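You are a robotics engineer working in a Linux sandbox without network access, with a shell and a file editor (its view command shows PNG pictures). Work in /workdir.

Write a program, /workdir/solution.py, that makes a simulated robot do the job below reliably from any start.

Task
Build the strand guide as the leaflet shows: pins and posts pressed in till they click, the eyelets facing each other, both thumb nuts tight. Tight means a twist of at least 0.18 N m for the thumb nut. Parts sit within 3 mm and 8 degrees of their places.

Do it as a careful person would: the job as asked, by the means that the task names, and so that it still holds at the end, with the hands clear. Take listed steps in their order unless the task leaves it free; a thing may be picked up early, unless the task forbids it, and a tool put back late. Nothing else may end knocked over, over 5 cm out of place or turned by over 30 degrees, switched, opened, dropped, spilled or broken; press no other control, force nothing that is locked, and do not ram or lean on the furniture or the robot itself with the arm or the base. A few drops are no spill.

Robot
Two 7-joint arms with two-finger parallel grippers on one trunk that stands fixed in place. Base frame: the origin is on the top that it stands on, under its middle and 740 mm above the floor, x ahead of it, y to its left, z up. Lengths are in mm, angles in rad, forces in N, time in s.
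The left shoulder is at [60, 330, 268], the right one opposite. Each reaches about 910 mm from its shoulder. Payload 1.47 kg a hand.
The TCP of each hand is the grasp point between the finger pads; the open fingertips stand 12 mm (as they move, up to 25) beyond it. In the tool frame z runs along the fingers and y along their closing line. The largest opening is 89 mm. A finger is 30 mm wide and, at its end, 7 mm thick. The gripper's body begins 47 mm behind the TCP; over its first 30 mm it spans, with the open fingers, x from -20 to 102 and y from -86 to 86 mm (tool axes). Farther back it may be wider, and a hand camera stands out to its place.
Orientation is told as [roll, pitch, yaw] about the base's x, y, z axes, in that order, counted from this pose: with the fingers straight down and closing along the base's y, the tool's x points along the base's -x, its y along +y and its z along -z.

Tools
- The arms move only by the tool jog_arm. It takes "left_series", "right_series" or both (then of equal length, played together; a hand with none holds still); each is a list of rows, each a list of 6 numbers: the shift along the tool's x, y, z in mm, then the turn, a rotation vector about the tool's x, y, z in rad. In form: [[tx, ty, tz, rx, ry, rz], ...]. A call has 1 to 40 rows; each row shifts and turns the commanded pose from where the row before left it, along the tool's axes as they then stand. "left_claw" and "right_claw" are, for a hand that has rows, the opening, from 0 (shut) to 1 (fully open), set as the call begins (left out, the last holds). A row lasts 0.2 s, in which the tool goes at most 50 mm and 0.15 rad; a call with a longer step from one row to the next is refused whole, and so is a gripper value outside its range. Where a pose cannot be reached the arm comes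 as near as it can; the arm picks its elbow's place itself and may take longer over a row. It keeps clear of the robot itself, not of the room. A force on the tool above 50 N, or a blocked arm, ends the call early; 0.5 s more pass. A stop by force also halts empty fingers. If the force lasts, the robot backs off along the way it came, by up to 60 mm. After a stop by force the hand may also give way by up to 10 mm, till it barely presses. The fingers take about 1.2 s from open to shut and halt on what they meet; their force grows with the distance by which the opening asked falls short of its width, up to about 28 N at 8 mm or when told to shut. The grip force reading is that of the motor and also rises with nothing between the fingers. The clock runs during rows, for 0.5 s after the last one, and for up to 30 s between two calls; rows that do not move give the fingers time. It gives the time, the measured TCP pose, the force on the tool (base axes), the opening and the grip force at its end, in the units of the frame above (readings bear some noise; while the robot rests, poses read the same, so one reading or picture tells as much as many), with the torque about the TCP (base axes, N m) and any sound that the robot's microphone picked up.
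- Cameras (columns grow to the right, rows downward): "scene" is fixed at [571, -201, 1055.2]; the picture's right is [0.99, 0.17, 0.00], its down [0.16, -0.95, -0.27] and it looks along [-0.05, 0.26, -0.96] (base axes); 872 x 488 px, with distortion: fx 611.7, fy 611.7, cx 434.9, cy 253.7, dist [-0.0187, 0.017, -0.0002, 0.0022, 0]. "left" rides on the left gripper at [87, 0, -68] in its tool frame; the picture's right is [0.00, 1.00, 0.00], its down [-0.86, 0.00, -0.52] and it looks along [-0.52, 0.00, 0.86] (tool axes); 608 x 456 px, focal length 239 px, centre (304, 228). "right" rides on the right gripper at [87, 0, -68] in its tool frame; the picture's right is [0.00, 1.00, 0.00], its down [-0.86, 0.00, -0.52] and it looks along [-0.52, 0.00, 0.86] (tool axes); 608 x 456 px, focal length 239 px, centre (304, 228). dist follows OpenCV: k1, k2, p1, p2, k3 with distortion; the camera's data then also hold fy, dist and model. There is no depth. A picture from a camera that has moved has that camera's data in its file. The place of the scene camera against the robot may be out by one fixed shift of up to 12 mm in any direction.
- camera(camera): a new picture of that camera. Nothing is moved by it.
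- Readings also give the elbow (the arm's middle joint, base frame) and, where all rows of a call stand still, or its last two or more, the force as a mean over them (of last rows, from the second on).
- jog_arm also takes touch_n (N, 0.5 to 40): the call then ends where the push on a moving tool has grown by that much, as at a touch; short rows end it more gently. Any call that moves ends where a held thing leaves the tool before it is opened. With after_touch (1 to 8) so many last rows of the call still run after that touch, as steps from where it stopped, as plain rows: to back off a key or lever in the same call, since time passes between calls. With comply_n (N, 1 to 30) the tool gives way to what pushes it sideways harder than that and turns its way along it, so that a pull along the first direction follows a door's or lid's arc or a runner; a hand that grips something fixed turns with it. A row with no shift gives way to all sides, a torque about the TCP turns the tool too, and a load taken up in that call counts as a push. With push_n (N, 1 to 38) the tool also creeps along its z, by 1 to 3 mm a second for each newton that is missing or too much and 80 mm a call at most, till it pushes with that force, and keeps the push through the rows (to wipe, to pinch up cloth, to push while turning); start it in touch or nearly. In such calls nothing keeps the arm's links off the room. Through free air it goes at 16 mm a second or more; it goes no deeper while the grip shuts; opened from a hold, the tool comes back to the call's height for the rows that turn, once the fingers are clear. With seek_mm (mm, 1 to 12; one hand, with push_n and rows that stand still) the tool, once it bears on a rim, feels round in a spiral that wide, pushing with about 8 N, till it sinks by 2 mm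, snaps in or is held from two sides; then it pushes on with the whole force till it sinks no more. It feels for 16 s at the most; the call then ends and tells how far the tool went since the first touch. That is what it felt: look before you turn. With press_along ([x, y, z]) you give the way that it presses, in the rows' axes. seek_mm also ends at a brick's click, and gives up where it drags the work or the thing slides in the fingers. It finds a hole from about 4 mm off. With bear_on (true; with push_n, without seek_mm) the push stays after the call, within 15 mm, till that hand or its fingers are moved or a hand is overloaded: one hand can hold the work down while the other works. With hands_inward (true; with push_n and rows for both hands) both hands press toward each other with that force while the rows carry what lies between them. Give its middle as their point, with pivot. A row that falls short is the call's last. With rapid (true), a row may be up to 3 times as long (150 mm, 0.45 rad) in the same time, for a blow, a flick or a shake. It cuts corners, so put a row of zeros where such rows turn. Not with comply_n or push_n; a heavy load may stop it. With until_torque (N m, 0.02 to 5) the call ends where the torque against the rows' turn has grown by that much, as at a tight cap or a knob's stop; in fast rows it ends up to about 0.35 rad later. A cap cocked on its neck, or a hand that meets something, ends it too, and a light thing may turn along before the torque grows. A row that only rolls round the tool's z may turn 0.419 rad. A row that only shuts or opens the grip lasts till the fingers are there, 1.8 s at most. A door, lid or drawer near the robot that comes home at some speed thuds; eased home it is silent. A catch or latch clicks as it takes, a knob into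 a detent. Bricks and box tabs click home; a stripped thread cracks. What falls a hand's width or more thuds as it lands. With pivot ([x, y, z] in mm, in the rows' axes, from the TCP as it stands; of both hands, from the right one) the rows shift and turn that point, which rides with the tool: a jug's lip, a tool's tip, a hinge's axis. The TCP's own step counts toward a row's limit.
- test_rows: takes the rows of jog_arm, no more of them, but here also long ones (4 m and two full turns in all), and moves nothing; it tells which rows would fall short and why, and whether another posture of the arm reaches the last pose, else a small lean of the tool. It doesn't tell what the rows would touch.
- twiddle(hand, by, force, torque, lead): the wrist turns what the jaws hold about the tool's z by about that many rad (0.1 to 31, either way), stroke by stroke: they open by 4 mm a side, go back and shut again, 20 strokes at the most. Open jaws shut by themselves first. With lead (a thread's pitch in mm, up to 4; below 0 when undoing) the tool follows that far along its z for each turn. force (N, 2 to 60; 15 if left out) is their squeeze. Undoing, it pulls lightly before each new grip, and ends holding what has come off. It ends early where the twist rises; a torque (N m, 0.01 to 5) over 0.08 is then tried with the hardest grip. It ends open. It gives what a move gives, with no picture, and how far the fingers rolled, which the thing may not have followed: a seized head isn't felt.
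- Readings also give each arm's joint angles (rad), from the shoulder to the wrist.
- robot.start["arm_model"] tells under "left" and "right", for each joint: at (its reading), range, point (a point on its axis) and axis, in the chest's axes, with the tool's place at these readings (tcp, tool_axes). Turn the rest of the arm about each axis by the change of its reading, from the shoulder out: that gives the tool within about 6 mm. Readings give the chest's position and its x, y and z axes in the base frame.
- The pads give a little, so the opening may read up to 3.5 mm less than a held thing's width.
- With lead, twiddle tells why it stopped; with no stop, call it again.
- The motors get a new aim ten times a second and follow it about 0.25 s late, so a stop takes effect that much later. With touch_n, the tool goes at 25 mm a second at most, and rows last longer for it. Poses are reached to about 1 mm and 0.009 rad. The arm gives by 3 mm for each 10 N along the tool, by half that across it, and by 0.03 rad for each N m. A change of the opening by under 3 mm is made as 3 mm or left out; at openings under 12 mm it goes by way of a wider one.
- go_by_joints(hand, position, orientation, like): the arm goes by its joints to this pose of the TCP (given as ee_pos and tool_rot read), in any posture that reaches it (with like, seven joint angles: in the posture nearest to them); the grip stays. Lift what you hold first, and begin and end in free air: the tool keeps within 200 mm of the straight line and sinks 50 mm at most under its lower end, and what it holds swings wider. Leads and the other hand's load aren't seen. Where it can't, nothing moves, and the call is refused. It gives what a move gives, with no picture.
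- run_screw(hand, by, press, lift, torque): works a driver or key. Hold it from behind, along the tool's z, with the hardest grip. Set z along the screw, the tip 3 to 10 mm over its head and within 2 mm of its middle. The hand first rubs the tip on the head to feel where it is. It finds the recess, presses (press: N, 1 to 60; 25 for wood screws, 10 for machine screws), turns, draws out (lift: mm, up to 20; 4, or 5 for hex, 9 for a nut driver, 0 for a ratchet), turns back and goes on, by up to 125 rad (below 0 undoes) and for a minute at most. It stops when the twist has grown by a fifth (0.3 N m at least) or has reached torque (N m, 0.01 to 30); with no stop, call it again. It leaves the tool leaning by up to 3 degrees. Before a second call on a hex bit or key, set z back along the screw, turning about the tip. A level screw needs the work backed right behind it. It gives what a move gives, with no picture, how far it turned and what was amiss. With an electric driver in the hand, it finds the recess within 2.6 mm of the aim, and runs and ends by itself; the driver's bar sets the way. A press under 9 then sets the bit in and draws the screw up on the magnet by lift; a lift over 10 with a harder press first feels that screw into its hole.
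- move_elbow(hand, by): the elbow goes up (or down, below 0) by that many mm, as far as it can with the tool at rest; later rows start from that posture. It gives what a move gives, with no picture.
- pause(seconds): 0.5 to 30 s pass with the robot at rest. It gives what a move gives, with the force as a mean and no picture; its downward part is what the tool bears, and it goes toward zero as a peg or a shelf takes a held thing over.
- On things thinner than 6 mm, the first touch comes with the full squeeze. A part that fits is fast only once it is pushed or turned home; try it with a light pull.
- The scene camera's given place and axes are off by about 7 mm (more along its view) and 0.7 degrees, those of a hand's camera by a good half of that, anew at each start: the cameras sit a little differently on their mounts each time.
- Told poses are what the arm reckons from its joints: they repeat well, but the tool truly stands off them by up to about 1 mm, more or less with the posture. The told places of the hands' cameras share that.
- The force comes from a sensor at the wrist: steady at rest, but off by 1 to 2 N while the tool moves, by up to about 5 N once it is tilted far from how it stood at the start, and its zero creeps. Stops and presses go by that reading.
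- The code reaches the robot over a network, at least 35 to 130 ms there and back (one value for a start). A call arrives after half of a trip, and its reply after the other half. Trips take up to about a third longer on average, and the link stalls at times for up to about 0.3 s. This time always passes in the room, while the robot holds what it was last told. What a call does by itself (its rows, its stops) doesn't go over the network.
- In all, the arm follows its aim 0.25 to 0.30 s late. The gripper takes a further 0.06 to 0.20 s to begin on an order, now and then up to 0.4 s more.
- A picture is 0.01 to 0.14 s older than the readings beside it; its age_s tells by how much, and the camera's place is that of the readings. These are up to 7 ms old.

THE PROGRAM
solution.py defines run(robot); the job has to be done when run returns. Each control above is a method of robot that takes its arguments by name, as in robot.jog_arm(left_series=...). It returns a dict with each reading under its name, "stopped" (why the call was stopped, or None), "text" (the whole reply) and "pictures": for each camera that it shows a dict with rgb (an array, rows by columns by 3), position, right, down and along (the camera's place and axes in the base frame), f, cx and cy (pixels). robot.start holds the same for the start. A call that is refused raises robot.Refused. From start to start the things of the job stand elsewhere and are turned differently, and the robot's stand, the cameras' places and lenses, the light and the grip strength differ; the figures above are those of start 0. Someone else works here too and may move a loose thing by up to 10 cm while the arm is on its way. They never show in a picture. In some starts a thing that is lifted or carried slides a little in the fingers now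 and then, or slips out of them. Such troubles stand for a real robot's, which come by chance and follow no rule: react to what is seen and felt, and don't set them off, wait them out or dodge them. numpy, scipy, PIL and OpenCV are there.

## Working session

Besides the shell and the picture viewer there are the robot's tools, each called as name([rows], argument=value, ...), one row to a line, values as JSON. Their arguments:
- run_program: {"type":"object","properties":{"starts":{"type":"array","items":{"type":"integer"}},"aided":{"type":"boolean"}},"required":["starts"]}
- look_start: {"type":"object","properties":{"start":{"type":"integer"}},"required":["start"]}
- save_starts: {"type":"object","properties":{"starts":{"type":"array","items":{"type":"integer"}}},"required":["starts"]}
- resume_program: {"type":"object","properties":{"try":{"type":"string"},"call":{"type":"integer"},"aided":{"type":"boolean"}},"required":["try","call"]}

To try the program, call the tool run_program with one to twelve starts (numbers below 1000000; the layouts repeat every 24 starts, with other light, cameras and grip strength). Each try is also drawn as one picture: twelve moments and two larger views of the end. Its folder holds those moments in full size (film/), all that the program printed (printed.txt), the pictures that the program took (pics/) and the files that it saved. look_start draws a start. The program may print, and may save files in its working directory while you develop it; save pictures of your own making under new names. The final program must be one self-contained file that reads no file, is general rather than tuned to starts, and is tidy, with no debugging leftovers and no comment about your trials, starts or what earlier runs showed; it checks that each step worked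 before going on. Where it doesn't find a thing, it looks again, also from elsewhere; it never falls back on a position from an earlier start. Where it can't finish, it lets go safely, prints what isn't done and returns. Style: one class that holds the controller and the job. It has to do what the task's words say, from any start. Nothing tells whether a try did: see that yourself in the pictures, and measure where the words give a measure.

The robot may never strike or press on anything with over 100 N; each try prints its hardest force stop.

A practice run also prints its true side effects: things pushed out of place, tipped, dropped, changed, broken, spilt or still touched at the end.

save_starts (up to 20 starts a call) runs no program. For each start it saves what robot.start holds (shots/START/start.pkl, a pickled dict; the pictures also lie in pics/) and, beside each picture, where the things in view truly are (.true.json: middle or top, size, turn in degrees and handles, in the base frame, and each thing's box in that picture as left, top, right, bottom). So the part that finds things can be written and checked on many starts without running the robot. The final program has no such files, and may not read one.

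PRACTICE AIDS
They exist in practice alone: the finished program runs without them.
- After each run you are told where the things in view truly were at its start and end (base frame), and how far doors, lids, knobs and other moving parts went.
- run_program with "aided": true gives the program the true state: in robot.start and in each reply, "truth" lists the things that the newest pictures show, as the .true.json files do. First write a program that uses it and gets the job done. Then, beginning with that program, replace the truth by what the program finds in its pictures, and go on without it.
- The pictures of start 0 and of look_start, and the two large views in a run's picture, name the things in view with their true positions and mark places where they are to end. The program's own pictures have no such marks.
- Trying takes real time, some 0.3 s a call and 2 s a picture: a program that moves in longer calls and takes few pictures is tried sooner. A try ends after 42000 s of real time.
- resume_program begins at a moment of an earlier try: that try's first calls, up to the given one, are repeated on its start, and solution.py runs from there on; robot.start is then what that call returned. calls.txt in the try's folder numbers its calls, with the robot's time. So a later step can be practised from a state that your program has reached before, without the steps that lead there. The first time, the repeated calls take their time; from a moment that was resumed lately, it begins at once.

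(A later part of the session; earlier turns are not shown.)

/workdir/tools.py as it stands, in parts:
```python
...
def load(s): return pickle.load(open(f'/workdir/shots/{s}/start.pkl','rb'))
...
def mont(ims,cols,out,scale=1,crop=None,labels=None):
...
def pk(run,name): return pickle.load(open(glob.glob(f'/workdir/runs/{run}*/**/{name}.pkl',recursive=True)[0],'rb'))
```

```bash
cd /workdir; python3 -c "
from tools import *
N=['pre0','got0','hov0','touch0','in0','done0','hov1','done1']
mont([pk('006',n)[0]['rgb'] for n in N],4,'tmp/b.png',4,crop=(249,195,359,325),labels=N)
"
```

```text
(no output)
```

View /workdir/tmp/b.png

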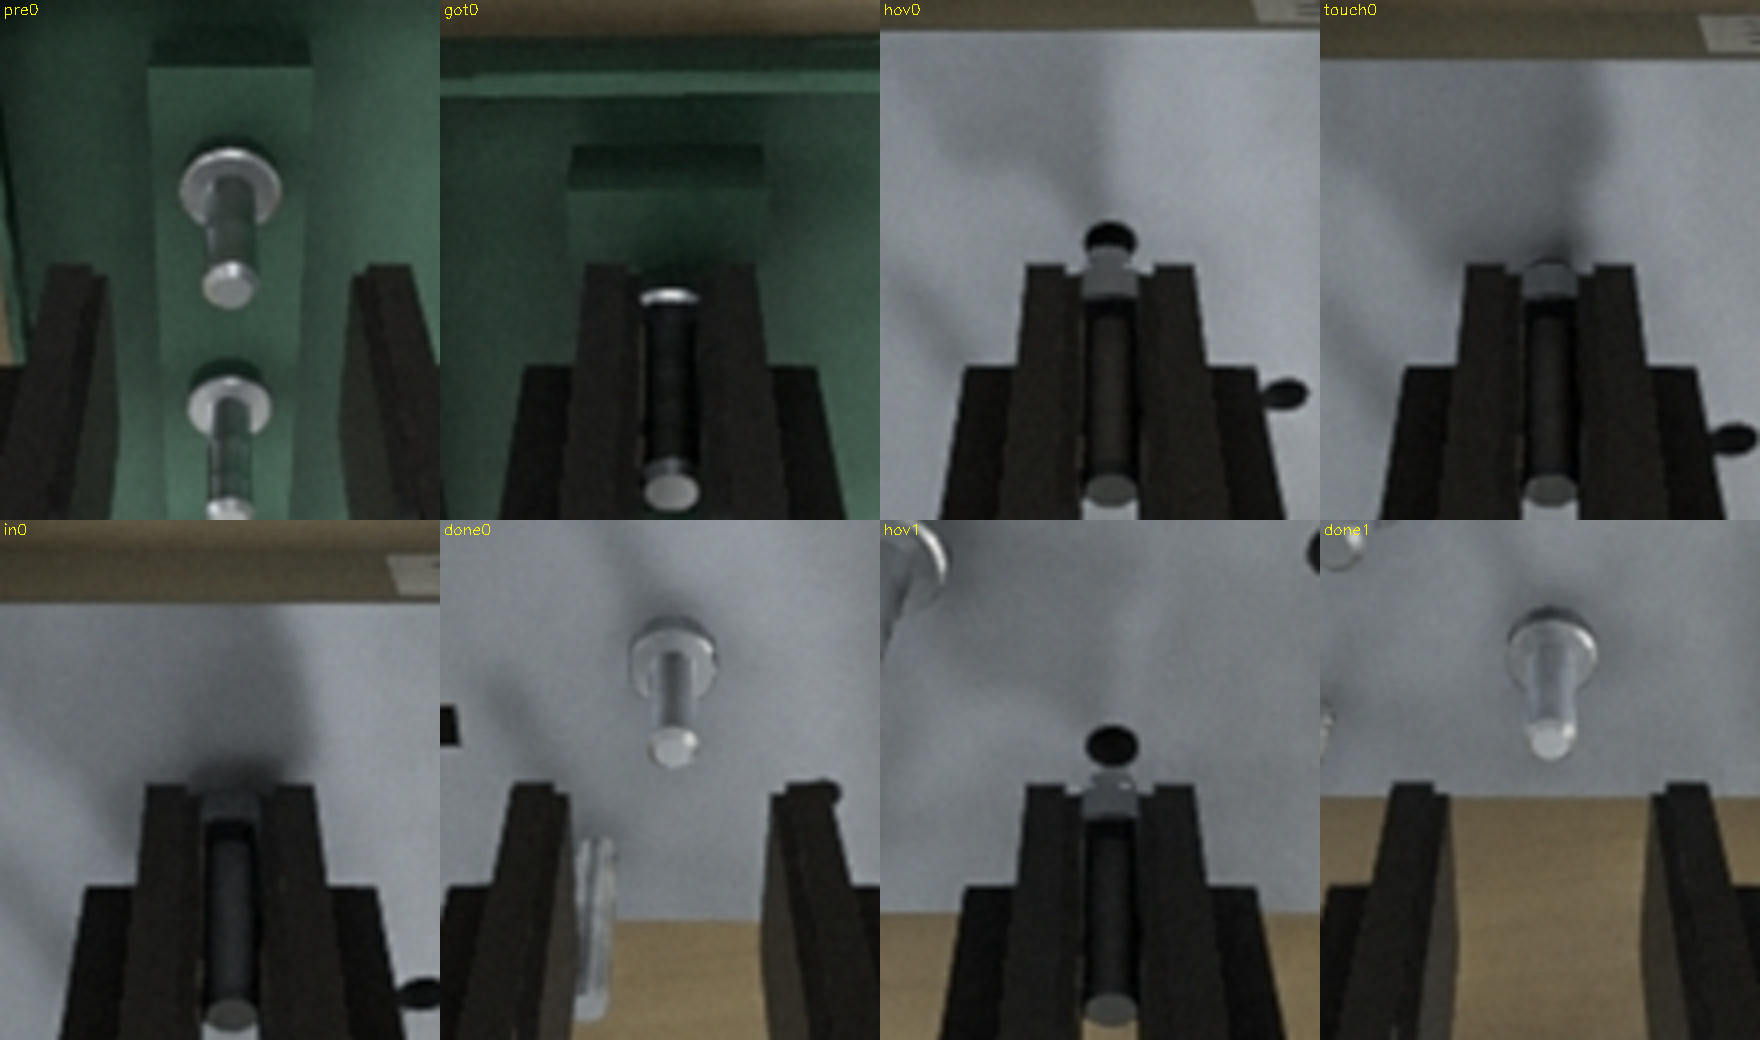

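```bash
cd /workdir; cat > lib0.py <<'EOF'
import numpy as np, pickle, cv2, os
from scipy.spatial.transform import Rotation as Rot
from scipy.optimize import least_squares
np.set_printoptions(suppress=True,precision=2,linewidth=150)
R0=np.diag([-1.,1.,-1.]); d=np.radians; UP=np.array([0,0,1.])
def ori(yaw,tilt=0.):
    return Rot.from_euler('z',yaw).as_matrix()@Rot.from_euler('y',-tilt).as_matrix()@R0
def fk(m,q):
    R=np.eye(3);t=np.array([0,0,268.])
    for p,a,dd in zip(np.array(m['point']),np.array(m['axis']),np.array(q)-m['at']):
        Q=Rot.from_rotvec(a/np.linalg.norm(a)*dd).as_matrix(); t=t+R@(p-Q@p);R=R@Q
    return R@m['tcp']+t,R@np.array(m['tool_axes']).T
class J:
    def __init__(s,robot):
        s.r=robot; s.st=robot.start; s.M=robot.start.get('arm_model') or pickle.load(open('/workdir/shots/0/start.pkl','rb'))['arm_model']
        s.aim={h:s.pose(h) for h in ('left','right')}
    def pose(s,h): return np.array(s.st[h+'_ee_pos']),Rot.from_euler('xyz',s.st[h+'_tool_rot']).as_matrix()@R0
    def F(s,h): return np.array(s.st[h+'_ft_force'])
    def rep(s,h,tag,p=None,R=None):
        r=s.st;q,Q=s.pose(h)
        extra=[l for l in r['text'].split('\n') if not l.startswith(('left','right','chest','time_s','stop'))]
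        print(tag,h[0],q,'' if p is None else 'err %s %.3f'%((q-p).round(1),Rot.from_matrix(Q.T@R).magnitude()),'F',r[h+'_ft_force'],'w',r[h+'_gripper_width'],(r['stopped'] or '')[:70],extra or '', np.array(r[h+'_joint angles']) if tag in('go','J') else '')
    def move(s,h,p,R=None,step=40,tag='mv',free=True,**kw):
        p0,Ra=s.aim[h]; p=np.array(p,float); R=Ra if R is None else R
        w=Rot.from_matrix(Ra.T@R).as_rotvec()
        n=int(max(1,np.ceil(np.linalg.norm(p-p0)/step),np.ceil(np.linalg.norm(w)/0.14)))
        rows=[]
        for i in range(n):
            Ri=Ra@Rot.from_rotvec(w*i/n).as_matrix()
            rows.append([*(Ri.T@(p-p0)/n),*(w/n)])
        s.st=s.r.jog_arm(**{h+'_series':np.array(rows+[[0]*6]).tolist()},**kw); s.rep(h,tag,p,R)
        s.aim[h]=(p,R)
        if s.st['stopped']: s.aim[h]=(s.pose(h)[0],R)
        elif free and np.linalg.norm(s.pose(h)[0]-p)>2:
            s.aim[h]=s.pose(h); s.move(h,p,R,free=False)
    def by(s,h,v,**kw): s.move(h,s.aim[h][0]+v,free=False,**kw)
    def still(s,h,n=2,tag='still',**kw):
        s.st=s.r.jog_arm(**{h+'_series':[[0]*6]*n},**kw); s.rep(h,tag)
    def ik(s,h,p,R,flip=0):
        m=s.M[h];lo,hi=np.array(m['range']).T;sg=m['axis'][0][2]
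        v=np.array(p[:2])-m['point'][0][:2];az=np.arctan2(v[1],v[0])
        rel=(np.arctan2(R[1,1],R[0,1])-np.pi/2-az)%(2*np.pi)
        seed=np.array([az,0.1,0,1.9,0,1.2,np.pi-rel])
        if flip: seed=np.array([az+.8*flip,-.2,-.7*flip,2.8,2.8*flip,-.5,(2*np.pi-rel-2.8*flip)%(2*np.pi)-np.pi])
        seed[::2]*=sg
        def f(q):
            a,b=fk(m,q);return np.r_[(a-p),300*Rot.from_matrix(b@R.T).as_rotvec(),(q-seed)*.3]
        r=least_squares(f,np.clip(seed,lo+.1,hi-.1),bounds=(lo+.05,hi-.05));return r.x
    def go(s,h,p,R,flip=0):
        q=s.ik(h,p,R,flip);q0=np.array(s.st[h+'_joint angles'])
        path=np.array([fk(s.M[h],q0+(q-q0)*t)[0] for t in np.linspace(0,1,20)])
        n=2 if abs(q-q0)[4]>2 else 1
        if n>1: print('lowest',path[:,2].min(),path[::3].round().tolist())
        for i in range(1,n+1):
            qi=q0+(q-q0)*i/n;a,b=(p,R) if i==n else fk(s.M[h],qi)
            s.st=s.r.go_by_joints(hand=h,position=list(map(float,a)),orientation=Rot.from_matrix(b@R0).as_euler('xyz').tolist(),like=qi.tolist())
            s.rep(h,'go',np.array(a),b)
        s.aim[h]=(np.array(p,float),R)
    def grip(s,h,w,n=1):
        s.st=s.r.jog_arm(**{h+'_series':[[0]*6]*n,h+'_claw':w/89.}); s.rep(h,'grip')
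    def cam(s,h,name):
        r=s.r.camera(camera=h); p,R=s.pose(h if h!='scene' else 'left')
        pickle.dump((r['pictures'][h],p,R),open(name+'.pkl','wb')); return r['pictures'][h]
    def pick(s,h,top,z,R,w,name,flip=0,dx=0):
        H=200 if flip or abs(s.st[h+'_joint angles'][4])>1.6 else 130
        s.move(h,[*s.aim[h][0][:2],max(H,s.aim[h][0][2])])
        p=np.array([top[0],top[1],z])-R[:,0]*dx
        s.go(h,[*p[:2],H],R,flip);s.grip(h,w)
        s.move(h,[*p[:2],top[2]+35]); s.cam(h,name+'_pre')
        s.move(h,p,step=8,touch_n=8);s.grip(h,0);s.cam(h,name+'_got')
        a,b=s.pose(h);held=b.T@(np.array(top)-a);held[1]=0
        s.move(h,[*p[:2],H]);return held
    def unload(s,h):
        for i in range(6):
            F=s.F(h)
            if np.linalg.norm(F)<3: break
            s.by(h,F/2.2,tag='unload')
        s.aim[h]=(s.pose(h)[0],s.aim[h][1])
    def place(s,h,held,top,depth,R,name,press=0):
        top=np.array(top);p=top-R@held
        s.go(h,[*p[:2],s.aim[h][0][2]],R)
        s.move(h,p+UP*(depth+12));s.cam(h,name+'_hov')
        for dz in (4,4):
            a,b=s.pose(h);e=top-(a+b@held);s.by(h,[e[0],e[1],-dz],tag='fine')
        a,b=s.pose(h);print('miss',top-(a+b@held))
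        s.move(h,[*s.aim[h][0][:2],p[2]-2],step=2,touch_n=4,tag='touch',free=False)
        left=s.pose(h)[0][2]-p[2];print('left',left)
        if left>depth-1.5:
            s.still(h,3,push_n=10,seek_mm=4,press_along=(R.T@-UP).tolist(),tag='seek')
        for i in range(14):
            F=s.F(h);left=s.pose(h)[0][2]-p[2]
            if 'snap' in s.st['text'] or F[2]>(press or 6): break
            s.by(h,[F[0]/2.2,F[1]/2.2,-3],tag='press')
        print(name,'left',s.pose(h)[0][2]-p[2])
        s.unload(h);s.cam(h,name+'_in')
    def leave(s,h,w,name):
        s.grip(h,w);s.move(h,[*s.aim[h][0][:2],130]);s.cam(h,name+'_done')
def base(x,y,z): return Rot.from_euler('z',.636).as_matrix()@[x,y,0]+[444.3,112.66,z]
HOLES=[(30,16.5),(-30,16.5),(60,-16.5),(0,-16.5),(-60,-16.5)]
EOF
cat > e.py <<'EOF'
def run(robot):
    j=J(robot);h='right'
    print('files',os.path.exists('/workdir/shots/0/start.pkl'),os.getcwd())
    j.go('left',[450,600,380],ori(d(100)))
    pins=[(293.3,-31.2),(255.6,-64),(218,-97),(180.2,-129.8),(142.6,-162.6)]
    for k in range(5):
        held=j.pick(h,[*pins[k],44.6],47,ori(d(221 if k<3 else 180)),26,'pin%d'%k,0 if k<3 else 1)
        j.place(h,held,base(*HOLES[k],47.6),10,ori(.636+np.pi/2),'pin%d'%k,38);j.leave(h,24,'pin%d'%k)
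    rol=[(387.2,-168.3),(326.5,-221),(307.3,-138.3),(266,-273.6),(247,-191)]
    for k in range(5):
        held=j.pick(h,[*rol[k],17.6],31,ori(d(221 if k<3 else 150)),52,'rol%d'%k,0 if k<3 else 1,-4)
        j.place(h,held,base(*HOLES[k],35.6),26,ori(.636+np.pi/2),'rol%d'%k);j.leave(h,44,'rol%d'%k)
    j.go(h,[500,-450,300],ori(d(100)))
    h='left'
    j.go(h,[620,300,250],ori(d(150)))
    for k,(p,t) in enumerate([((729,237),0),((774.4,289.7),-15)]):
        held=j.pick(h,[*p,38.6],48,ori(d(229),d(t)),42,'post%d'%k)
        j.place(h,held,base(-106+212*k,0,41.6),10,ori(.636+np.pi,d(t)),'post%d'%k,38);j.leave(h,40,'post%d'%k)
    for k,(p,t) in enumerate([((780,197),-12),((822,245),-20)]):
        held=j.pick(h,[*p,25.6],36,ori(d(172),d(t)),36,'slv%d'%k)
        j.place(h,held,base(-75+150*k,32,39.6),40,ori(.636+np.pi/2,d(t)),'slv%d'%k);j.leave(h,28,'slv%d'%k)
    j.move(h,[*j.aim[h][0][:2],200]);j.go(h,[685,321,150],ori(d(139)));j.grip(h,89);j.cam(h,'guardA')
    j.move(h,[685,321,90]);j.cam(h,'guardB')
    j.move(h,[660,350,120],ori(d(229)));j.cam(h,'guardC')
    j.move(h,[640,350,120],ori(d(139),d(-20)));j.cam(h,'guardD')
    j.go(h,base(0,0,140),ori(.636+np.pi/2));j.cam(h,'asmA')
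    j.go(h,base(0,0,140),ori(.636+np.pi));j.cam(h,'asmB')
    j.go(h,base(0,0,160),ori(.636+1.5*np.pi));j.cam(h,'asmC')
EOF
cat lib0.py e.py > solution.py
```

```text
(no output)
```

run_program(starts=[0])

```text
start 0: the program crashed; ended at 119 s after 101 calls; force stops 0; side effects: sg pin1 is still touched; picture: runs/008_start0/film.png
truly, at the start (base frame, mm): strand guide base middle [444.0, 113.0, 29.0], turned 36.0 degrees; grooved roller middle [266.0, -274.0, 11.0], turned 41.0 degrees; grooved roller middle [327.0, -221.0, 11.0], turned 41.0 degrees; grooved roller middle [387.0, -168.0, 11.0], turned 41.0 degrees; grooved roller middle [247.0, -191.0, 11.0], turned 41.0 degrees; grooved roller middle [307.0, -138.0, 11.0], turned 41.0 degrees; spacer sleeve middle [780.0, 197.0, 15.0], turned 49.0 degrees; spacer sleeve middle [822.0, 245.0, 15.0], turned 49.0 degrees; roller guard middle [685.0, 321.0, 33.0], turned 49.0 degrees; axle pin middle [143.0, -163.0, 25.0], turned 41.0 degrees; axle pin middle [180.0, -130.0, 25.0], turned 41.0 degrees; axle pin middle [218.0, -97.0, 25.0], turned 41.0 degrees; axle pin middle [256.0, -64.0, 25.0], turned 41.0 degrees; axle pin middle [293.0, -31.0, 25.0], turned 41.0 degrees; eyelet post middle [729.0, 237.0, 22.0], turned 49.0 degrees; thumb nut middle [731.0, 155.0, 12.0], turned 49.0 degrees
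truly, at the end (base frame, mm): strand guide base middle [444.0, 113.0, 29.0], turned 36.0 degrees; grooved roller middle [266.0, -274.0, 11.0], turned 41.0 degrees; grooved roller middle [326.0, -221.0, 11.0], turned 41.0 degrees; grooved roller middle [386.0, -168.0, 11.0], turned 41.0 degrees; grooved roller middle [247.0, -191.0, 11.0], turned 41.0 degrees; grooved roller middle [307.0, -138.0, 11.0], turned 41.0 degrees; spacer sleeve middle [780.0, 197.0, 15.0], turned 49.0 degrees; spacer sleeve middle [822.0, 245.0, 15.0], turned 49.0 degrees; roller guard middle [685.0, 321.0, 33.0], turned 49.0 degrees; axle pin middle [142.0, -163.0, 25.0], turned 41.0 degrees; axle pin middle [180.0, -130.0, 178.0], turned 41.0 degrees; axle pin middle [502.0, 135.0, 28.0], turned -53.0 degrees; axle pin middle [410.0, 108.0, 28.0], turned -54.0 degrees; axle pin middle [459.0, 144.0, 29.0], turned -53.0 degrees; eyelet post middle [729.0, 237.0, 22.0], turned 49.0 degrees; thumb nut middle [731.0, 155.0, 12.0], turned 49.0 degrees
2  49.9] err [1.5 0.7 2. ] 0.006 F [2.3, 2.2, 1.2] w 8.0   
unload r [502.2 135.3  49.9] err [ 0.6 -0.2  1.4] 0.004 F [1.9, 0.6, 1.7] w 8.0   
grip r [501.  135.2  48.8]  F [-0.4, -0.2, -0.3] w 23.6   
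mv r [501.9 135.4 129.6] err [-0.3  0.1 -0.4] 0.005 F [-0.7, -0.2, 0.0] w 23.6   
mv r [501.5 135.  199. ] err [-0.7 -0.3 -1. ] 0.004 F [-0.7, -0.2, -0.1] w 23.6   
lowest 199.16796912426082 [[502.0, 135.0, 199.0], [446.0, 244.0, 271.0], [433.0, 279.0, 358.0], [451.0, 235.0, 404.0], [455.0, 134.0, 371.0], [389.0, 16.0, 280.0], [240.0, -95.0, 206.0]]
go r [454.5 220.6 404. ] err [-0.2 -0.1 -0.5] 0.002 F [-0.9, -1.0, 2.0] w 23.6   [ 1.27  0.14 -0.26  1.82  1.45  0.11 -0.02]
go r [ 179.5 -130.2  199.7] err [-0.7 -0.4 -0.3] 0.007 F [-0.6, 0.0, 0.1] w 23.6   [ 1.85 -0.34 -0.65  2.4   2.9  -1.03 -1.78]
grip r [ 179.8 -129.9  199.8]  F [-0.5, -0.1, 0.3] w 26.8   
mv r [ 179.8 -130.1   79.6] err [-0.4 -0.3  0. ] 0.003 F [-0.8, -0.1, 0.2] w 26.8   
mv r [ 180.  -130.    46.8] err [-0.2 -0.2 -0.2] 0.003 F [-0.6, 0.1, 0.1] w 26.8   
grip r [ 180.  -129.9   46.8]  F [-0.6, 0.0, 0.1] w 8.0   
mv r [ 179.9 -130.1  200.3] err [-0.3 -0.3  0.3] 0.004 F [-0.5, -0.4, -0.3] w 8.0   
lowest 199.9999812226227 [[180.0, -130.0, 200.0], [325.0, -21.0, 255.0], [407.0, 81.0, 355.0], [417.0, 174.0, 415.0], [398.0, 232.0, 392.0], [399.0, 224.0, 308.0], [435.0, 141.0, 221.0]]
Traceback (most recent call last):
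  File "solution.py", line 107, in run
    j.place(h,held,base(*HOLES[k],47.6),10,ori(.636+np.pi/2),'pin%d'%k,38);j.leave(h,24,'pin%d'%k)
    ~~~~~~~^^^^^^^^^^^^^^^^^^^^^^^^^^^^^^^^^^^^^^^^^^^^^^^^^^^^^^^^^^^^^^^
  File "solution.py", line 81, in place
    s.go(h,[*p[:2],s.aim[h][0][2]],R)
    ~~~~^^^^^^^^^^^^^^^^^^^^^^^^^^^^^
  File "solution.py", line 56, in go
    s.st=s.r.go_by_joints(hand=h,position=list(map(float,a)),orientation=Rot.from_matrix(b@R0).as_euler('xyz').tolist(),like=qi.tolist())
         ~~~~~~~~~~~~~~~~^^^^^^^^^^^^^^^^^^^^^^^^^^^^^^^^^^^^^^^^^^^^^^^^^^^^^^^^^^^^^^^^^^^^^^^^^^^^^^^^^^^^^^^^^^^^^^^^^^^^^^^^^^^^^^^^
Refused: it found no way there; nothing moved
```

```bash
cd /workdir; grep -v "^mv\|^grip" runs/008_start0/printed.txt | head -80 | cut -c1-190
```

```text
files True /workdir/runs/008_start0
go l [450.3 601.  380.2] err [0.3 1.  0.2] 0.003 F [0.3, 0.1, 0.2] w 88.8   [-0.48  0.01 -0.13  1.6   0.    1.54 -2.  ]
go r [293.4 -31.1 130. ] err [0.1 0.1 0. ] 0.003 F [-0.1, -0.3, -0.1] w 88.8   [ 0.88 -0.15  0.03  2.52  0.    0.78  0.19]
go r [459.  143.1 129.1] err [ 0.3 -0.5 -0.9] 0.003 F [-0.1, 0.3, -1.1] w 8.0   [ 0.87  0.6  -0.01  1.5   0.    1.05  1.8 ]
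fine r [458.6 144.7  67.4] err [-0.4  0.5 -0.4] 0.003 F [-0.2, -0.1, -0.5] w 8.0   
fine r [458.9 143.1  63.8] err [-0.2 -0.1  0. ] 0.003 F [-0.6, 0.1, -0.4] w 8.0   
miss [ -0.17   0.52 -14.  ]
touch r [458.7 144.1  56.2] err [-0.4  0.9  8.4] 0.003 F [0.0, 1.5, -1.0] w 8.0 stopped in row 6 (right hand): the force on the tool changed by as muc  
left 6.401669694254139
press r [458.9 144.2  56.1] err [ 0.2 -0.6  2.9] 0.006 F [-3.5, -1.9, 3.8] w 8.0   
press r [458.7 144.1  55.8] err [1.6 0.2 5.6] 0.004 F [-2.1, -1.0, 6.5] w 8.0   
press r [458.4 143.7  54.7] err [2.2 0.2 7.5] 0.006 F [-2.1, -1.6, 9.2] w 8.0   
press r [458.1 143.9  54.2] err [ 2.9  1.2 10. ] 0.007 F [-2.0, -2.9, 12.4] w 8.0   
press r [458.  143.7  53.7] err [ 3.7  2.3 12.5] 0.014 F [-1.3, -0.7, 14.2] w 8.0   
press r [457.8 143.6  50.5] err [ 4.1  2.5 12.3] 0.018 F [1.0, 0.7, 12.5] w 8.0  ['heard: snap'] 
pin0 left 0.7016696942541358
unload r [457.8 143.6  50.4] err [3.6 2.2 6.5] 0.016 F [3.0, 2.4, 5.1] w 8.0   
unload r [457.9 143.6  50.4] err [2.4 1.1 4.2] 0.012 F [2.5, 3.2, 2.4] w 8.0   
unload r [458.1 143.9  50.4] err [ 1.4 -0.1  3.1] 0.005 F [0.7, 0.3, 2.8] w 8.0   
go r [255.2 -64.2 129.7] err [-0.4 -0.2 -0.3] 0.004 F [-0.3, -0.2, -0.2] w 23.6   [ 0.91 -0.33  0.03  2.68  0.01  0.79  0.21]
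go r [410.5 107.8 129. ] err [ 0.1 -0.3 -1. ] 0.007 F [-0.6, 0.1, -0.6] w 8.0   [ 0.9   0.4  -0.01  1.81  0.01  0.93  1.83]
fine r [410.6 108.3  67.6] err [ 0.4  0.2 -0.3] 0.006 F [-0.4, 0.0, -0.4] w 8.0   
fine r [409.5 108.3  63.5] err [-0.5  0.4 -0.4] 0.006 F [-0.4, 0.2, 0.0] w 8.0   
miss [  0.87  -0.19 -13.6 ]
touch r [410.1 108.3  57.2] err [0.1 0.4 9.3] 0.006 F [-0.1, 0.2, 0.0] w 8.0 stopped in row 6 (right hand): the force on the tool changed by as muc  
left 7.299985436409202
press r [410.2 108.4  57. ] err [0.1 0.  2.8] 0.005 F [-1.8, -1.9, 5.1] w 8.0   
press r [410.1 108.1  56.7] err [0.9 0.6 5.5] 0.008 F [-2.0, -1.7, 7.7] w 8.0   
press r [410.  107.9  55.1] err [1.7 1.1 6.9] 0.009 F [-1.8, -2.4, 10.9] w 8.0   
press r [409.9 107.8  55. ] err [2.4 2.1 9.8] 0.013 F [-1.2, -1.7, 13.2] w 8.0   
press r [410.  107.7  54.4] err [ 3.   2.8 12.2] 0.018 F [-1.0, -1.3, 16.1] w 8.0   
press r [410.  107.9  53.9] err [ 3.5  3.6 14.7] 0.018 F [-2.5, -3.2, 20.5] w 8.0   
press r [409.6 107.8  49.2] err [ 4.2  5.  13. ] 0.025 F [0.7, 2.5, 14.4] w 8.0  ['heard: snap'] 
pin1 left -0.7000145635907984
unload r [409.6 107.8  49.2] err [3.9 3.8 6.5] 0.023 F [4.5, 6.0, 4.0] w 8.0   
unload r [409.7 108.1  49.2] err [2.  1.4 4.6] 0.013 F [2.0, 1.5, 4.3] w 8.0   
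unload r [409.8 108.2  49.2] err [1.2 0.8 2.7] 0.009 F [1.6, 2.1, 1.7] w 8.0   
unload r [409.9 108.3  49.2] err [ 0.5 -0.   1.9] 0.006 F [1.5, 0.7, 1.9] w 8.0   
go r [218.  -97.4 129.8] err [ 0.  -0.4 -0.2] 0.002 F [-0.4, 0.2, -0.1] w 23.6   [ 0.96 -0.53  0.02  2.83  0.01  0.84  0.25]
go r [502.7 134.8 129.8] err [ 0.4 -0.3 -0.2] 0.005 F [-0.5, -0.2, -0.3] w 8.0   [ 0.82  0.69 -0.01  1.35  0.    1.11  1.74]
fine r [502.5 134.9  68. ] err [ 0.3 -0.1  0.1] 0.006 F [-0.4, -0.1, -0.3] w 8.0   
fine r [502.2 135.   63.9] err [ 0.2 -0.2  0. ] 0.006 F [-0.6, -0.5, -0.3] w 8.0   
miss [  0.13   0.09 -14.  ]
touch r [502.1 135.4  57. ] err [0.1 0.2 9.1] 0.006 F [-0.2, 0.2, -0.2] w 8.0 stopped in row 6 (right hand): the force on the tool changed by as muc  
left 7.100155802932456
press r [502.1 135.4  57. ] err [ 0.1 -0.1  3. ] 0.006 F [-1.6, -1.5, 3.6] w 8.0   
press r [502.  135.3  56.5] err [0.7 0.5 5.5] 0.005 F [-2.1, -1.7, 6.6] w 8.0   
press r [502.1 135.4  55.1] err [1.8 1.4 7.1] 0.005 F [-2.0, -2.0, 9.1] w 8.0   
press r [502.  135.3  54.5] err [2.6 2.2 9.5] 0.009 F [-1.3, -1.4, 11.2] w 8.0   
press r [501.8 135.1  53.7] err [ 3.   2.6 11.7] 0.010 F [-1.0, -1.7, 13.5] w 8.0   
press r [502.  135.1  49.9] err [ 3.6  3.4 10.9] 0.013 F [0.3, 0.9, 11.2] w 8.0  ['heard: snap'] 
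pin2 left 0.00015580293245420762
unload r [501.9 135.   49.9] err [3.4 2.9 5.8] 0.013 F [3.4, 4.2, 4.3] w 8.0   
unload r [502.1 135.2  49.9] err [2.  1.2 3.9] 0.006 F [1.1, 1.0, 4.1] w 8.0   
unload r [502.1 135.2  49.9] err [1.5 0.7 2. ] 0.006 F [2.3, 2.2, 1.2] w 8.0   
unload r [502.2 135.3  49.9] err [ 0.6 -0.2  1.4] 0.004 F [1.9, 0.6, 1.7] w 8.0   
lowest 199.16796912426082 [[502.0, 135.0, 199.0], [446.0, 244.0, 271.0], [433.0, 279.0, 358.0], [451.0, 235.0, 404.0], [455.0, 134.0, 371.0], [389.0, 16.0, 280.0], [240.0, -95.0, 206.0]]
go r [454.5 220.6 404. ] err [-0.2 -0.1 -0.5] 0.002 F [-0.9, -1.0, 2.0] w 23.6   [ 1.27  0.14 -0.26  1.82  1.45  0.11 -0.02]
go r [ 179.5 -130.2  199.7] err [-0.7 -0.4 -0.3] 0.007 F [-0.6, 0.0, 0.1] w 23.6   [ 1.85 -0.34 -0.65  2.4   2.9  -1.03 -1.78]
lowest 199.9999812226227 [[180.0, -130.0, 200.0], [325.0, -21.0, 255.0], [407.0, 81.0, 355.0], [417.0, 174.0, 415.0], [398.0, 232.0, 392.0], [399.0, 224.0, 308.0], [435.0, 141.0, 221.0]]
Traceback (most recent call last):
  File "solution.py", line 107, in run
    j.place(h,held,base(*HOLES[k],47.6),10,ori(.636+np.pi/2),'pin%d'%k,38);j.leave(h,24,'pin%d'%k)
    ~~~~~~~^^^^^^^^^^^^^^^^^^^^^^^^^^^^^^^^^^^^^^^^^^^^^^^^^^^^^^^^^^^^^^^
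  File "solution.py", line 81, in place
    s.go(h,[*p[:2],s.aim[h][0][2]],R)
    ~~~~^^^^^^^^^^^^^^^^^^^^^^^^^^^^^
  File "solution.py", line 56, in go
    s.st=s.r.go_by_joints(hand=h,position=list(map(float,a)),orientation=Rot.from_matrix(b@R0).as_euler('xyz').tolist(),like=qi.tolist())
         ~~~~~~~~~~~~~~~~^^^^^^^^^^^^^^^^^^^^^^^^^^^^^^^^^^^^^^^^^^^^^^^^^^^^^^^^^^^^^^^^^^^^^^^^^^^^^^^^^^^^^^^^^^^^^^^^^^^^^^^^^^^^^^^^
Refused: it found no way there; nothing moved
```

```bash
cd /workdir; tail -3 runs/008_start0/calls.txt; cat > e.py <<'EOF'
def hop(j,h,q,tag):
    a,b=fk(j.M[h],q)
    try:
        j.st=j.r.go_by_joints(hand=h,position=list(map(float,a)),orientation=Rot.from_matrix(b@R0).as_euler('xyz').tolist(),like=np.array(q).tolist())
        j.rep(h,'go',a,b);print('   wanted',q);return True
    except j.r.Refused as e: print(tag,'refused',q,a,e);return False
def run(robot):
    j=J(robot);h='right'
    print(list(robot.start)[-8:],j.st['right_joint angles'])
    P=lambda r,az,z:np.array([60+r*np.cos(az),-330+r*np.sin(az),z])
    q1=j.ik(h,P(230,.4,150),ori(.4+d(120)),1)
    hop(j,h,q1,'a')
    q2=j.ik(h,P(380,.4,150),ori(.4+d(120)),0)
    q2[6]=q1[6]+2.5
    print(q1,q2,[fk(j.M[h],q1+(q2-q1)*t)[0].round().tolist() for t in np.linspace(0,1,7)])
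    if not hop(j,h,q2,'b'):
        for t in (.25,.5,.75,1): hop(j,h,q1+(q2-q1)*t,'c')
    hop(j,h,q1,'d')
    hop(j,h,q2,'e')
EOF
cat lib0.py e.py > solution.py
```

```text
98 117.5 s jog_arm
99 117.5 s camera
100 119.2 s jog_arm
```

resume_program(try="runs/008_start0", call=100)

```text
start 0: the program ran to its end; ended at 125 s after 8 calls; force stops 0; side effects: sg pin1 is still touched; picture: runs/009_start0/film.png
truly, at the start (base frame, mm): strand guide base middle [444.0, 113.0, 29.0], turned 36.0 degrees; grooved roller middle [266.0, -274.0, 11.0], turned 41.0 degrees; grooved roller middle [327.0, -221.0, 11.0], turned 41.0 degrees; grooved roller middle [387.0, -168.0, 11.0], turned 41.0 degrees; grooved roller middle [247.0, -191.0, 11.0], turned 41.0 degrees; grooved roller middle [307.0, -138.0, 11.0], turned 41.0 degrees; spacer sleeve middle [780.0, 197.0, 15.0], turned 49.0 degrees; spacer sleeve middle [822.0, 245.0, 15.0], turned 49.0 degrees; roller guard middle [685.0, 321.0, 33.0], turned 49.0 degrees; axle pin middle [143.0, -163.0, 25.0], turned 41.0 degrees; axle pin middle [180.0, -130.0, 25.0], turned 41.0 degrees; axle pin middle [218.0, -97.0, 25.0], turned 41.0 degrees; axle pin middle [256.0, -64.0, 25.0], turned 41.0 degrees; axle pin middle [293.0, -31.0, 25.0], turned 41.0 degrees; eyelet post middle [729.0, 237.0, 22.0], turned 49.0 degrees; thumb nut middle [731.0, 155.0, 12.0], turned 49.0 degrees
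truly, at the end (base frame, mm): strand guide base middle [444.0, 113.0, 29.0], turned 36.0 degrees; grooved roller middle [266.0, -274.0, 11.0], turned 41.0 degrees; grooved roller middle [326.0, -221.0, 11.0], turned 41.0 degrees; grooved roller middle [386.0, -168.0, 11.0], turned 41.0 degrees; grooved roller middle [247.0, -191.0, 11.0], turned 41.0 degrees; grooved roller middle [307.0, -138.0, 11.0], turned 41.0 degrees; spacer sleeve middle [780.0, 197.0, 15.0], turned 49.0 degrees; spacer sleeve middle [822.0, 245.0, 15.0], turned 49.0 degrees; roller guard middle [685.0, 321.0, 33.0], turned 49.0 degrees; axle pin middle [272.0, -241.0, 128.0], turned 4.0 degrees; axle pin middle [502.0, 135.0, 28.0], turned -53.0 degrees; axle pin middle [410.0, 108.0, 28.0], turned -54.0 degrees; axle pin middle [459.0, 144.0, 29.0], turned -53.0 degrees; eyelet post middle [729.0, 237.0, 22.0], turned 49.0 degrees; thumb nut middle [731.0, 155.0, 12.0], turned 49.0 degrees; eyelet post middle [774.0, 290.0, 22.0], turned 49.0 degrees
['right_finger_force', 'right_joint angles', 'right_elbow', "right joints allow a turn about the tool's z of", 'chest position', 'chest axes', 'pictures', 'arm_model'] [2.208, -0.48, -0.873, 2.414, 2.73, -1.087, -1.548]
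go r [ 271.8 -240.4  149.7] err [-0.   0.  -0.3] 0.002 F [-0.7, -0.4, -0.5] w 8.0   [ 1.24 -0.26 -0.71  2.48  2.92 -0.86 -1.81]
   wanted [ 1.24 -0.26 -0.71  2.49  2.92 -0.86 -1.81]
[ 1.24 -0.26 -0.71  2.49  2.92 -0.86 -1.81] [ 0.4  -0.19 -0.    2.49 -0.    0.85  0.69] [[272.0, -240.0, 150.0], [403.0, -268.0, 163.0], [500.0, -239.0, 210.0], [535.0, -173.0, 244.0], [512.0, -117.0, 236.0], [459.0, -114.0, 192.0], [410.0, -182.0, 150.0]]
b refused [ 0.4  -0.19 -0.    2.49 -0.    0.85  0.69] [ 409.99 -182.03  150.  ] it found no way there; nothing moved
go r [ 457.6 -259.9  184.8] err [-0.2 -0.1  0.1] 0.003 F [-0.5, -2.6, 1.4] w 8.0   [ 1.02 -0.24 -0.53  2.49  2.19 -0.43 -1.18]
   wanted [ 1.03 -0.24 -0.53  2.49  2.19 -0.44 -1.18]
c refused [ 0.82 -0.22 -0.36  2.49  1.46 -0.01 -0.56] [ 535.09 -173.32  244.12] it found no way there; nothing moved
c refused [ 0.61 -0.21 -0.18  2.49  0.73  0.42  0.07] [ 487.08 -106.52  217.04] it found no way there; nothing moved
c refused [ 0.4  -0.19 -0.    2.49 -0.    0.85  0.69] [ 409.99 -182.03  150.  ] it found no way there; nothing moved
go r [ 272.2 -240.4  149.9] err [ 0.4  0.  -0.1] 0.003 F [-0.4, -0.1, -0.5] w 8.0   [ 1.24 -0.26 -0.72  2.49  2.92 -0.86 -1.81]
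   wanted [ 1.24 -0.26 -0.71  2.49  2.92 -0.86 -1.81]
e refused [ 0.4  -0.19 -0.    2.49 -0.    0.85  0.69] [ 409.99 -182.03  150.  ] it found no way there; nothing moved
```

```bash
cd /workdir; cat > e.py <<'EOF'
def hop(j,h,q,tag):
    a,b=fk(j.M[h],q)
    try:
        j.st=j.r.go_by_joints(hand=h,position=list(map(float,a)),orientation=Rot.from_matrix(b@R0).as_euler('xyz').tolist(),like=np.array(q).tolist())
        print(tag,'ok tilt',np.degrees(np.arccos(-b[2,2])).round(),q,np.array(j.st[h+'_joint angles']),j.st['time_s']);return True
    except j.r.Refused as e: print(tag,'refused tilt',np.degrees(np.arccos(-b[2,2])).round(),q,a,e);return False
def run(robot):
    j=J(robot);h='right'
    P=lambda r,az,z:np.array([60+r*np.cos(az),-330+r*np.sin(az),z])
    q1=j.ik(h,P(230,.4,150),ori(.4+d(120)),1)
    hop(j,h,q1,'a')
    q2=j.ik(h,P(380,.4,150),ori(.4+d(120)),0)
    q2[6]=q1[6]+2.5
    for t in np.linspace(0,1,11)[1:]: hop(j,h,q1+(q2-q1)*t,'c%.1f'%t)
    for t in (.7,.3,0): hop(j,h,q1+(q2-q1)*t,'d%.1f'%t)
    j.aim[h]=j.pose(h)
    j.move(h,[272,-240,150],ori(.4+d(120)))
    j.move(h,[350,-110,48],touch_n=3);j.grip(h,30);j.move(h,[350,-110,150])
    hop(j,h,q1,'e')
    hop(j,h,q2,'f')
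EOF
cat lib0.py e.py > solution.py
```

```text
(no output)
```

resume_program(try="runs/008_start0", call=100)

```text
start 0: the program ran to its end; ended at 157 s after 20 calls; force stops 0; side effects: none; picture: runs/010_start0/film.png
truly, at the start (base frame, mm): strand guide base middle [444.0, 113.0, 29.0], turned 36.0 degrees; grooved roller middle [266.0, -274.0, 11.0], turned 41.0 degrees; grooved roller middle [327.0, -221.0, 11.0], turned 41.0 degrees; grooved roller middle [387.0, -168.0, 11.0], turned 41.0 degrees; grooved roller middle [247.0, -191.0, 11.0], turned 41.0 degrees; grooved roller middle [307.0, -138.0, 11.0], turned 41.0 degrees; spacer sleeve middle [780.0, 197.0, 15.0], turned 49.0 degrees; spacer sleeve middle [822.0, 245.0, 15.0], turned 49.0 degrees; roller guard middle [685.0, 321.0, 33.0], turned 49.0 degrees; axle pin middle [143.0, -163.0, 25.0], turned 41.0 degrees; axle pin middle [180.0, -130.0, 25.0], turned 41.0 degrees; axle pin middle [218.0, -97.0, 25.0], turned 41.0 degrees; axle pin middle [256.0, -64.0, 25.0], turned 41.0 degrees; axle pin middle [293.0, -31.0, 25.0], turned 41.0 degrees; eyelet post middle [729.0, 237.0, 22.0], turned 49.0 degrees; thumb nut middle [731.0, 155.0, 12.0], turned 49.0 degrees
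truly, at the end (base frame, mm): strand guide base middle [444.0, 113.0, 29.0], turned 36.0 degrees; grooved roller middle [266.0, -274.0, 11.0], turned 41.0 degrees; grooved roller middle [326.0, -221.0, 11.0], turned 41.0 degrees; grooved roller middle [386.0, -168.0, 11.0], turned 41.0 degrees; grooved roller middle [307.0, -138.0, 11.0], turned 41.0 degrees; spacer sleeve middle [780.0, 197.0, 15.0], turned 49.0 degrees; spacer sleeve middle [822.0, 245.0, 15.0], turned 49.0 degrees; roller guard middle [685.0, 321.0, 33.0], turned 49.0 degrees; axle pin middle [142.0, -163.0, 25.0], turned 41.0 degrees; axle pin middle [349.0, -110.0, 24.0], turned 0.0 degrees; axle pin middle [502.0, 135.0, 28.0], turned -53.0 degrees; axle pin middle [410.0, 108.0, 28.0], turned -54.0 degrees; axle pin middle [459.0, 144.0, 29.0], turned -53.0 degrees; eyelet post middle [729.0, 237.0, 22.0], turned 49.0 degrees; thumb nut middle [731.0, 155.0, 12.0], turned 49.0 degrees; eyelet post middle [774.0, 290.0, 22.0], turned 49.0 degrees
ion.py:104: RuntimeWarning: invalid value encountered in arccos
  print(tag,'ok tilt',np.degrees(np.arccos(-b[2,2])).round(),q,np.array(j.st[h+'_joint angles']),j.st['time_s']);return True
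a ok tilt nan [ 1.24 -0.26 -0.71  2.49  2.92 -0.86 -1.81] [ 1.24 -0.25 -0.72  2.48  2.92 -0.87 -1.81] 121.1
c0.1 ok tilt 16.0 [ 1.15 -0.25 -0.64  2.49  2.63 -0.69 -1.56] [ 1.11 -0.24 -0.61  2.48  2.64 -0.69 -1.57] 122.3
c0.2 ok tilt 30.0 [ 1.07 -0.24 -0.57  2.49  2.34 -0.52 -1.31] [ 1.06 -0.24 -0.56  2.48  2.34 -0.52 -1.3 ] 123.5
c0.3 ok tilt 41.0 [ 0.99 -0.24 -0.5   2.49  2.04 -0.35 -1.06] [ 1.   -0.24 -0.51  2.48  2.04 -0.35 -1.06] 124.6
c0.4 ok tilt 48.0 [ 0.9  -0.23 -0.43  2.49  1.75 -0.18 -0.81] [ 0.94 -0.23 -0.47  2.46  1.85 -0.18 -0.91] 126.0
c0.5 ok tilt 50.0 [ 0.82 -0.22 -0.36  2.49  1.46 -0.01 -0.56] [ 0.85 -0.22 -0.38  2.48  1.5  -0.02 -0.59] 127.2
c0.6 ok tilt 47.0 [ 0.73 -0.22 -0.28  2.49  1.17  0.16 -0.31] [ 0.71 -0.22 -0.27  2.48  1.16  0.17 -0.3 ] 128.4
c0.7 ok tilt 40.0 [ 0.65 -0.21 -0.21  2.49  0.88  0.33 -0.06] [ 0.64 -0.21 -0.2   2.49  0.89  0.34 -0.07] 129.5
c0.8 ok tilt 30.0 [ 0.57 -0.2  -0.14  2.49  0.58  0.5   0.19] [ 0.56 -0.2  -0.13  2.48  0.59  0.51  0.18] 130.7
c0.9 ok tilt 16.0 [ 0.48 -0.2  -0.07  2.49  0.29  0.68  0.44] [ 0.48 -0.2  -0.06  2.48  0.29  0.68  0.44] 131.8
c1.0 ok tilt nan [ 0.4  -0.19 -0.    2.49 -0.    0.85  0.69] [ 0.4  -0.19  0.    2.49  0.    0.85  0.69] 133.0
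d0.7 ok tilt 40.0 [ 0.65 -0.21 -0.21  2.49  0.88  0.33 -0.06] [ 0.64 -0.21 -0.21  2.48  0.87  0.33 -0.04] 134.8
d0.3 refused tilt 41.0 [ 0.99 -0.24 -0.5   2.49  2.04 -0.35 -1.06] [ 484.65 -248.6   199.67] it found no way there; nothing moved
solution.py:105: RuntimeWarning: invalid value encountered in arccos
  except j.r.Refused as e: print(tag,'refused tilt',np.degrees(np.arccos(-b[2,2])).round(),q,a,e);return False
d0.0 refused tilt nan [ 1.24 -0.26 -0.71  2.49  2.92 -0.86 -1.81] [ 271.84 -240.43  150.  ] it found no way there; nothing moved
mv r [ 272.4 -240.3  149.1] err [ 0.4 -0.3 -0.9] 0.002 F [-1.3, -0.6, -0.7] w 8.0   
mv r [ 349.3 -109.4   47.6] err [-0.7  0.6 -0.4] 0.003 F [-1.0, -0.2, -0.1] w 8.0   
grip r [ 349.3 -109.5   47.6]  F [-1.0, -0.1, 0.2] w 29.6   
mv r [ 349.  -110.   149.9] err [-1.   0.  -0.1] 0.003 F [-0.8, -0.2, -0.2] w 29.6   
e ok tilt nan [ 1.24 -0.26 -0.71  2.49  2.92 -0.86 -1.81] [ 1.24 -0.26 -0.71  2.48  2.92 -0.87 -1.8 ] 152.5
f ok tilt nan [ 0.4  -0.19 -0.    2.49 -0.    0.85  0.69] [ 0.38 -0.19  0.02  2.49  0.01  0.84  0.69] 156.6
```

```bash
cd /workdir; python3 - <<'EOF'
s=open('lib0.py').read()
a=s.index("    def go(s,h,p,R,flip=0):");b=s.index("    def grip(")
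s=s[:a]+'''    def hop(s,h,q,a=None,b=None):
        if a is None: a,b=fk(s.M[h],q)
        s.st=s.r.go_by_joints(hand=h,position=list(map(float,a)),orientation=Rot.from_matrix(b@R0).as_euler('xyz').tolist(),like=q.tolist())
    def go(s,h,p,R,flip=0):
        q=s.ik(h,p,R,flip);q0=np.array(s.st[h+'_joint angles'])
        if abs(q-q0)[4]>1.6:
            az=.4
            A=np.array([az+.84,-.26,-.71,2.49,2.92,-.86,0]);B=np.array([az,-.19,0,2.49,0,.85,0])
            if flip: A,B=B,A
            A[6]=q0[6];B[6]=q[6]
            for t in np.linspace(0,1,11): s.hop(h,A+(B-A)*t)
        s.hop(h,q,p,R);s.rep(h,'go',np.array(p),R)
        s.aim[h]=(np.array(p,float),R)
'''+s[b:]
s=s.replace("H=200 if flip or abs(s.st[h+'_joint angles'][4])>1.6 else 130","H=130")
open('lib0.py','w').write(s)
EOF
cat > e.py <<'EOF'
def run(robot):
    j=J(robot);h='right'
    j.go('left',[450,600,380],ori(d(100)))
    pins=[(293.3,-31.2),(255.6,-64),(218,-97),(180.2,-129.8),(142.6,-162.6)]
    for k in range(5):
        held=j.pick(h,[*pins[k],44.6],47,ori(d(221 if k<3 else 180)),26,'pin%d'%k,0 if k<3 else 1)
        j.place(h,held,base(*HOLES[k],47.6),10,ori(.636+np.pi/2),'pin%d'%k,38);j.leave(h,24,'pin%d'%k)
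    rol=[(387.2,-168.3),(326.5,-221),(307.3,-138.3),(266,-273.6),(247,-191)]
    for k in range(5):
        held=j.pick(h,[*rol[k],17.6],31,ori(d(221 if k<3 else 150)),52,'rol%d'%k,0 if k<3 else 1,-4)
        j.place(h,held,base(*HOLES[k],35.6),26,ori(.636+np.pi/2),'rol%d'%k);j.leave(h,44,'rol%d'%k)
    j.go(h,[500,-450,300],ori(d(100)))
    h='left'
    j.go(h,[620,300,250],ori(d(150)))
    for k,(p,t) in enumerate([((729,237),0),((774.4,289.7),-15)]):
        held=j.pick(h,[*p,38.6],48,ori(d(229),d(t)),42,'post%d'%k)
        j.place(h,held,base(-106+212*k,0,41.6),10,ori(.636+np.pi,d(t)),'post%d'%k,38);j.leave(h,40,'post%d'%k)
    for k,(p,t) in enumerate([((780,197),-12),((822,245),-20)]):
        held=j.pick(h,[*p,25.6],36,ori(d(172),d(t)),36,'slv%d'%k)
        j.place(h,held,base(-75+150*k,32,39.6),40,ori(.636+np.pi/2,d(t)),'slv%d'%k);j.leave(h,28,'slv%d'%k)
    j.move(h,[*j.aim[h][0][:2],200]);j.go(h,[685,321,150],ori(d(139)));j.grip(h,89);j.cam(h,'guardA')
    j.move(h,[685,321,90]);j.cam(h,'guardB')
    j.move(h,[660,350,120],ori(d(229)));j.cam(h,'guardC')
    j.move(h,[640,350,120],ori(d(139),d(-20)));j.cam(h,'guardD')
    j.go(h,base(0,0,140),ori(.636+np.pi/2));j.cam(h,'asmA')
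    j.go(h,base(0,0,140),ori(.636+np.pi));j.cam(h,'asmB')
    j.go(h,base(0,0,160),ori(.636+1.5*np.pi));j.cam(h,'asmC')
EOF
cat lib0.py e.py > solution.py
```

```text
(no output)
```

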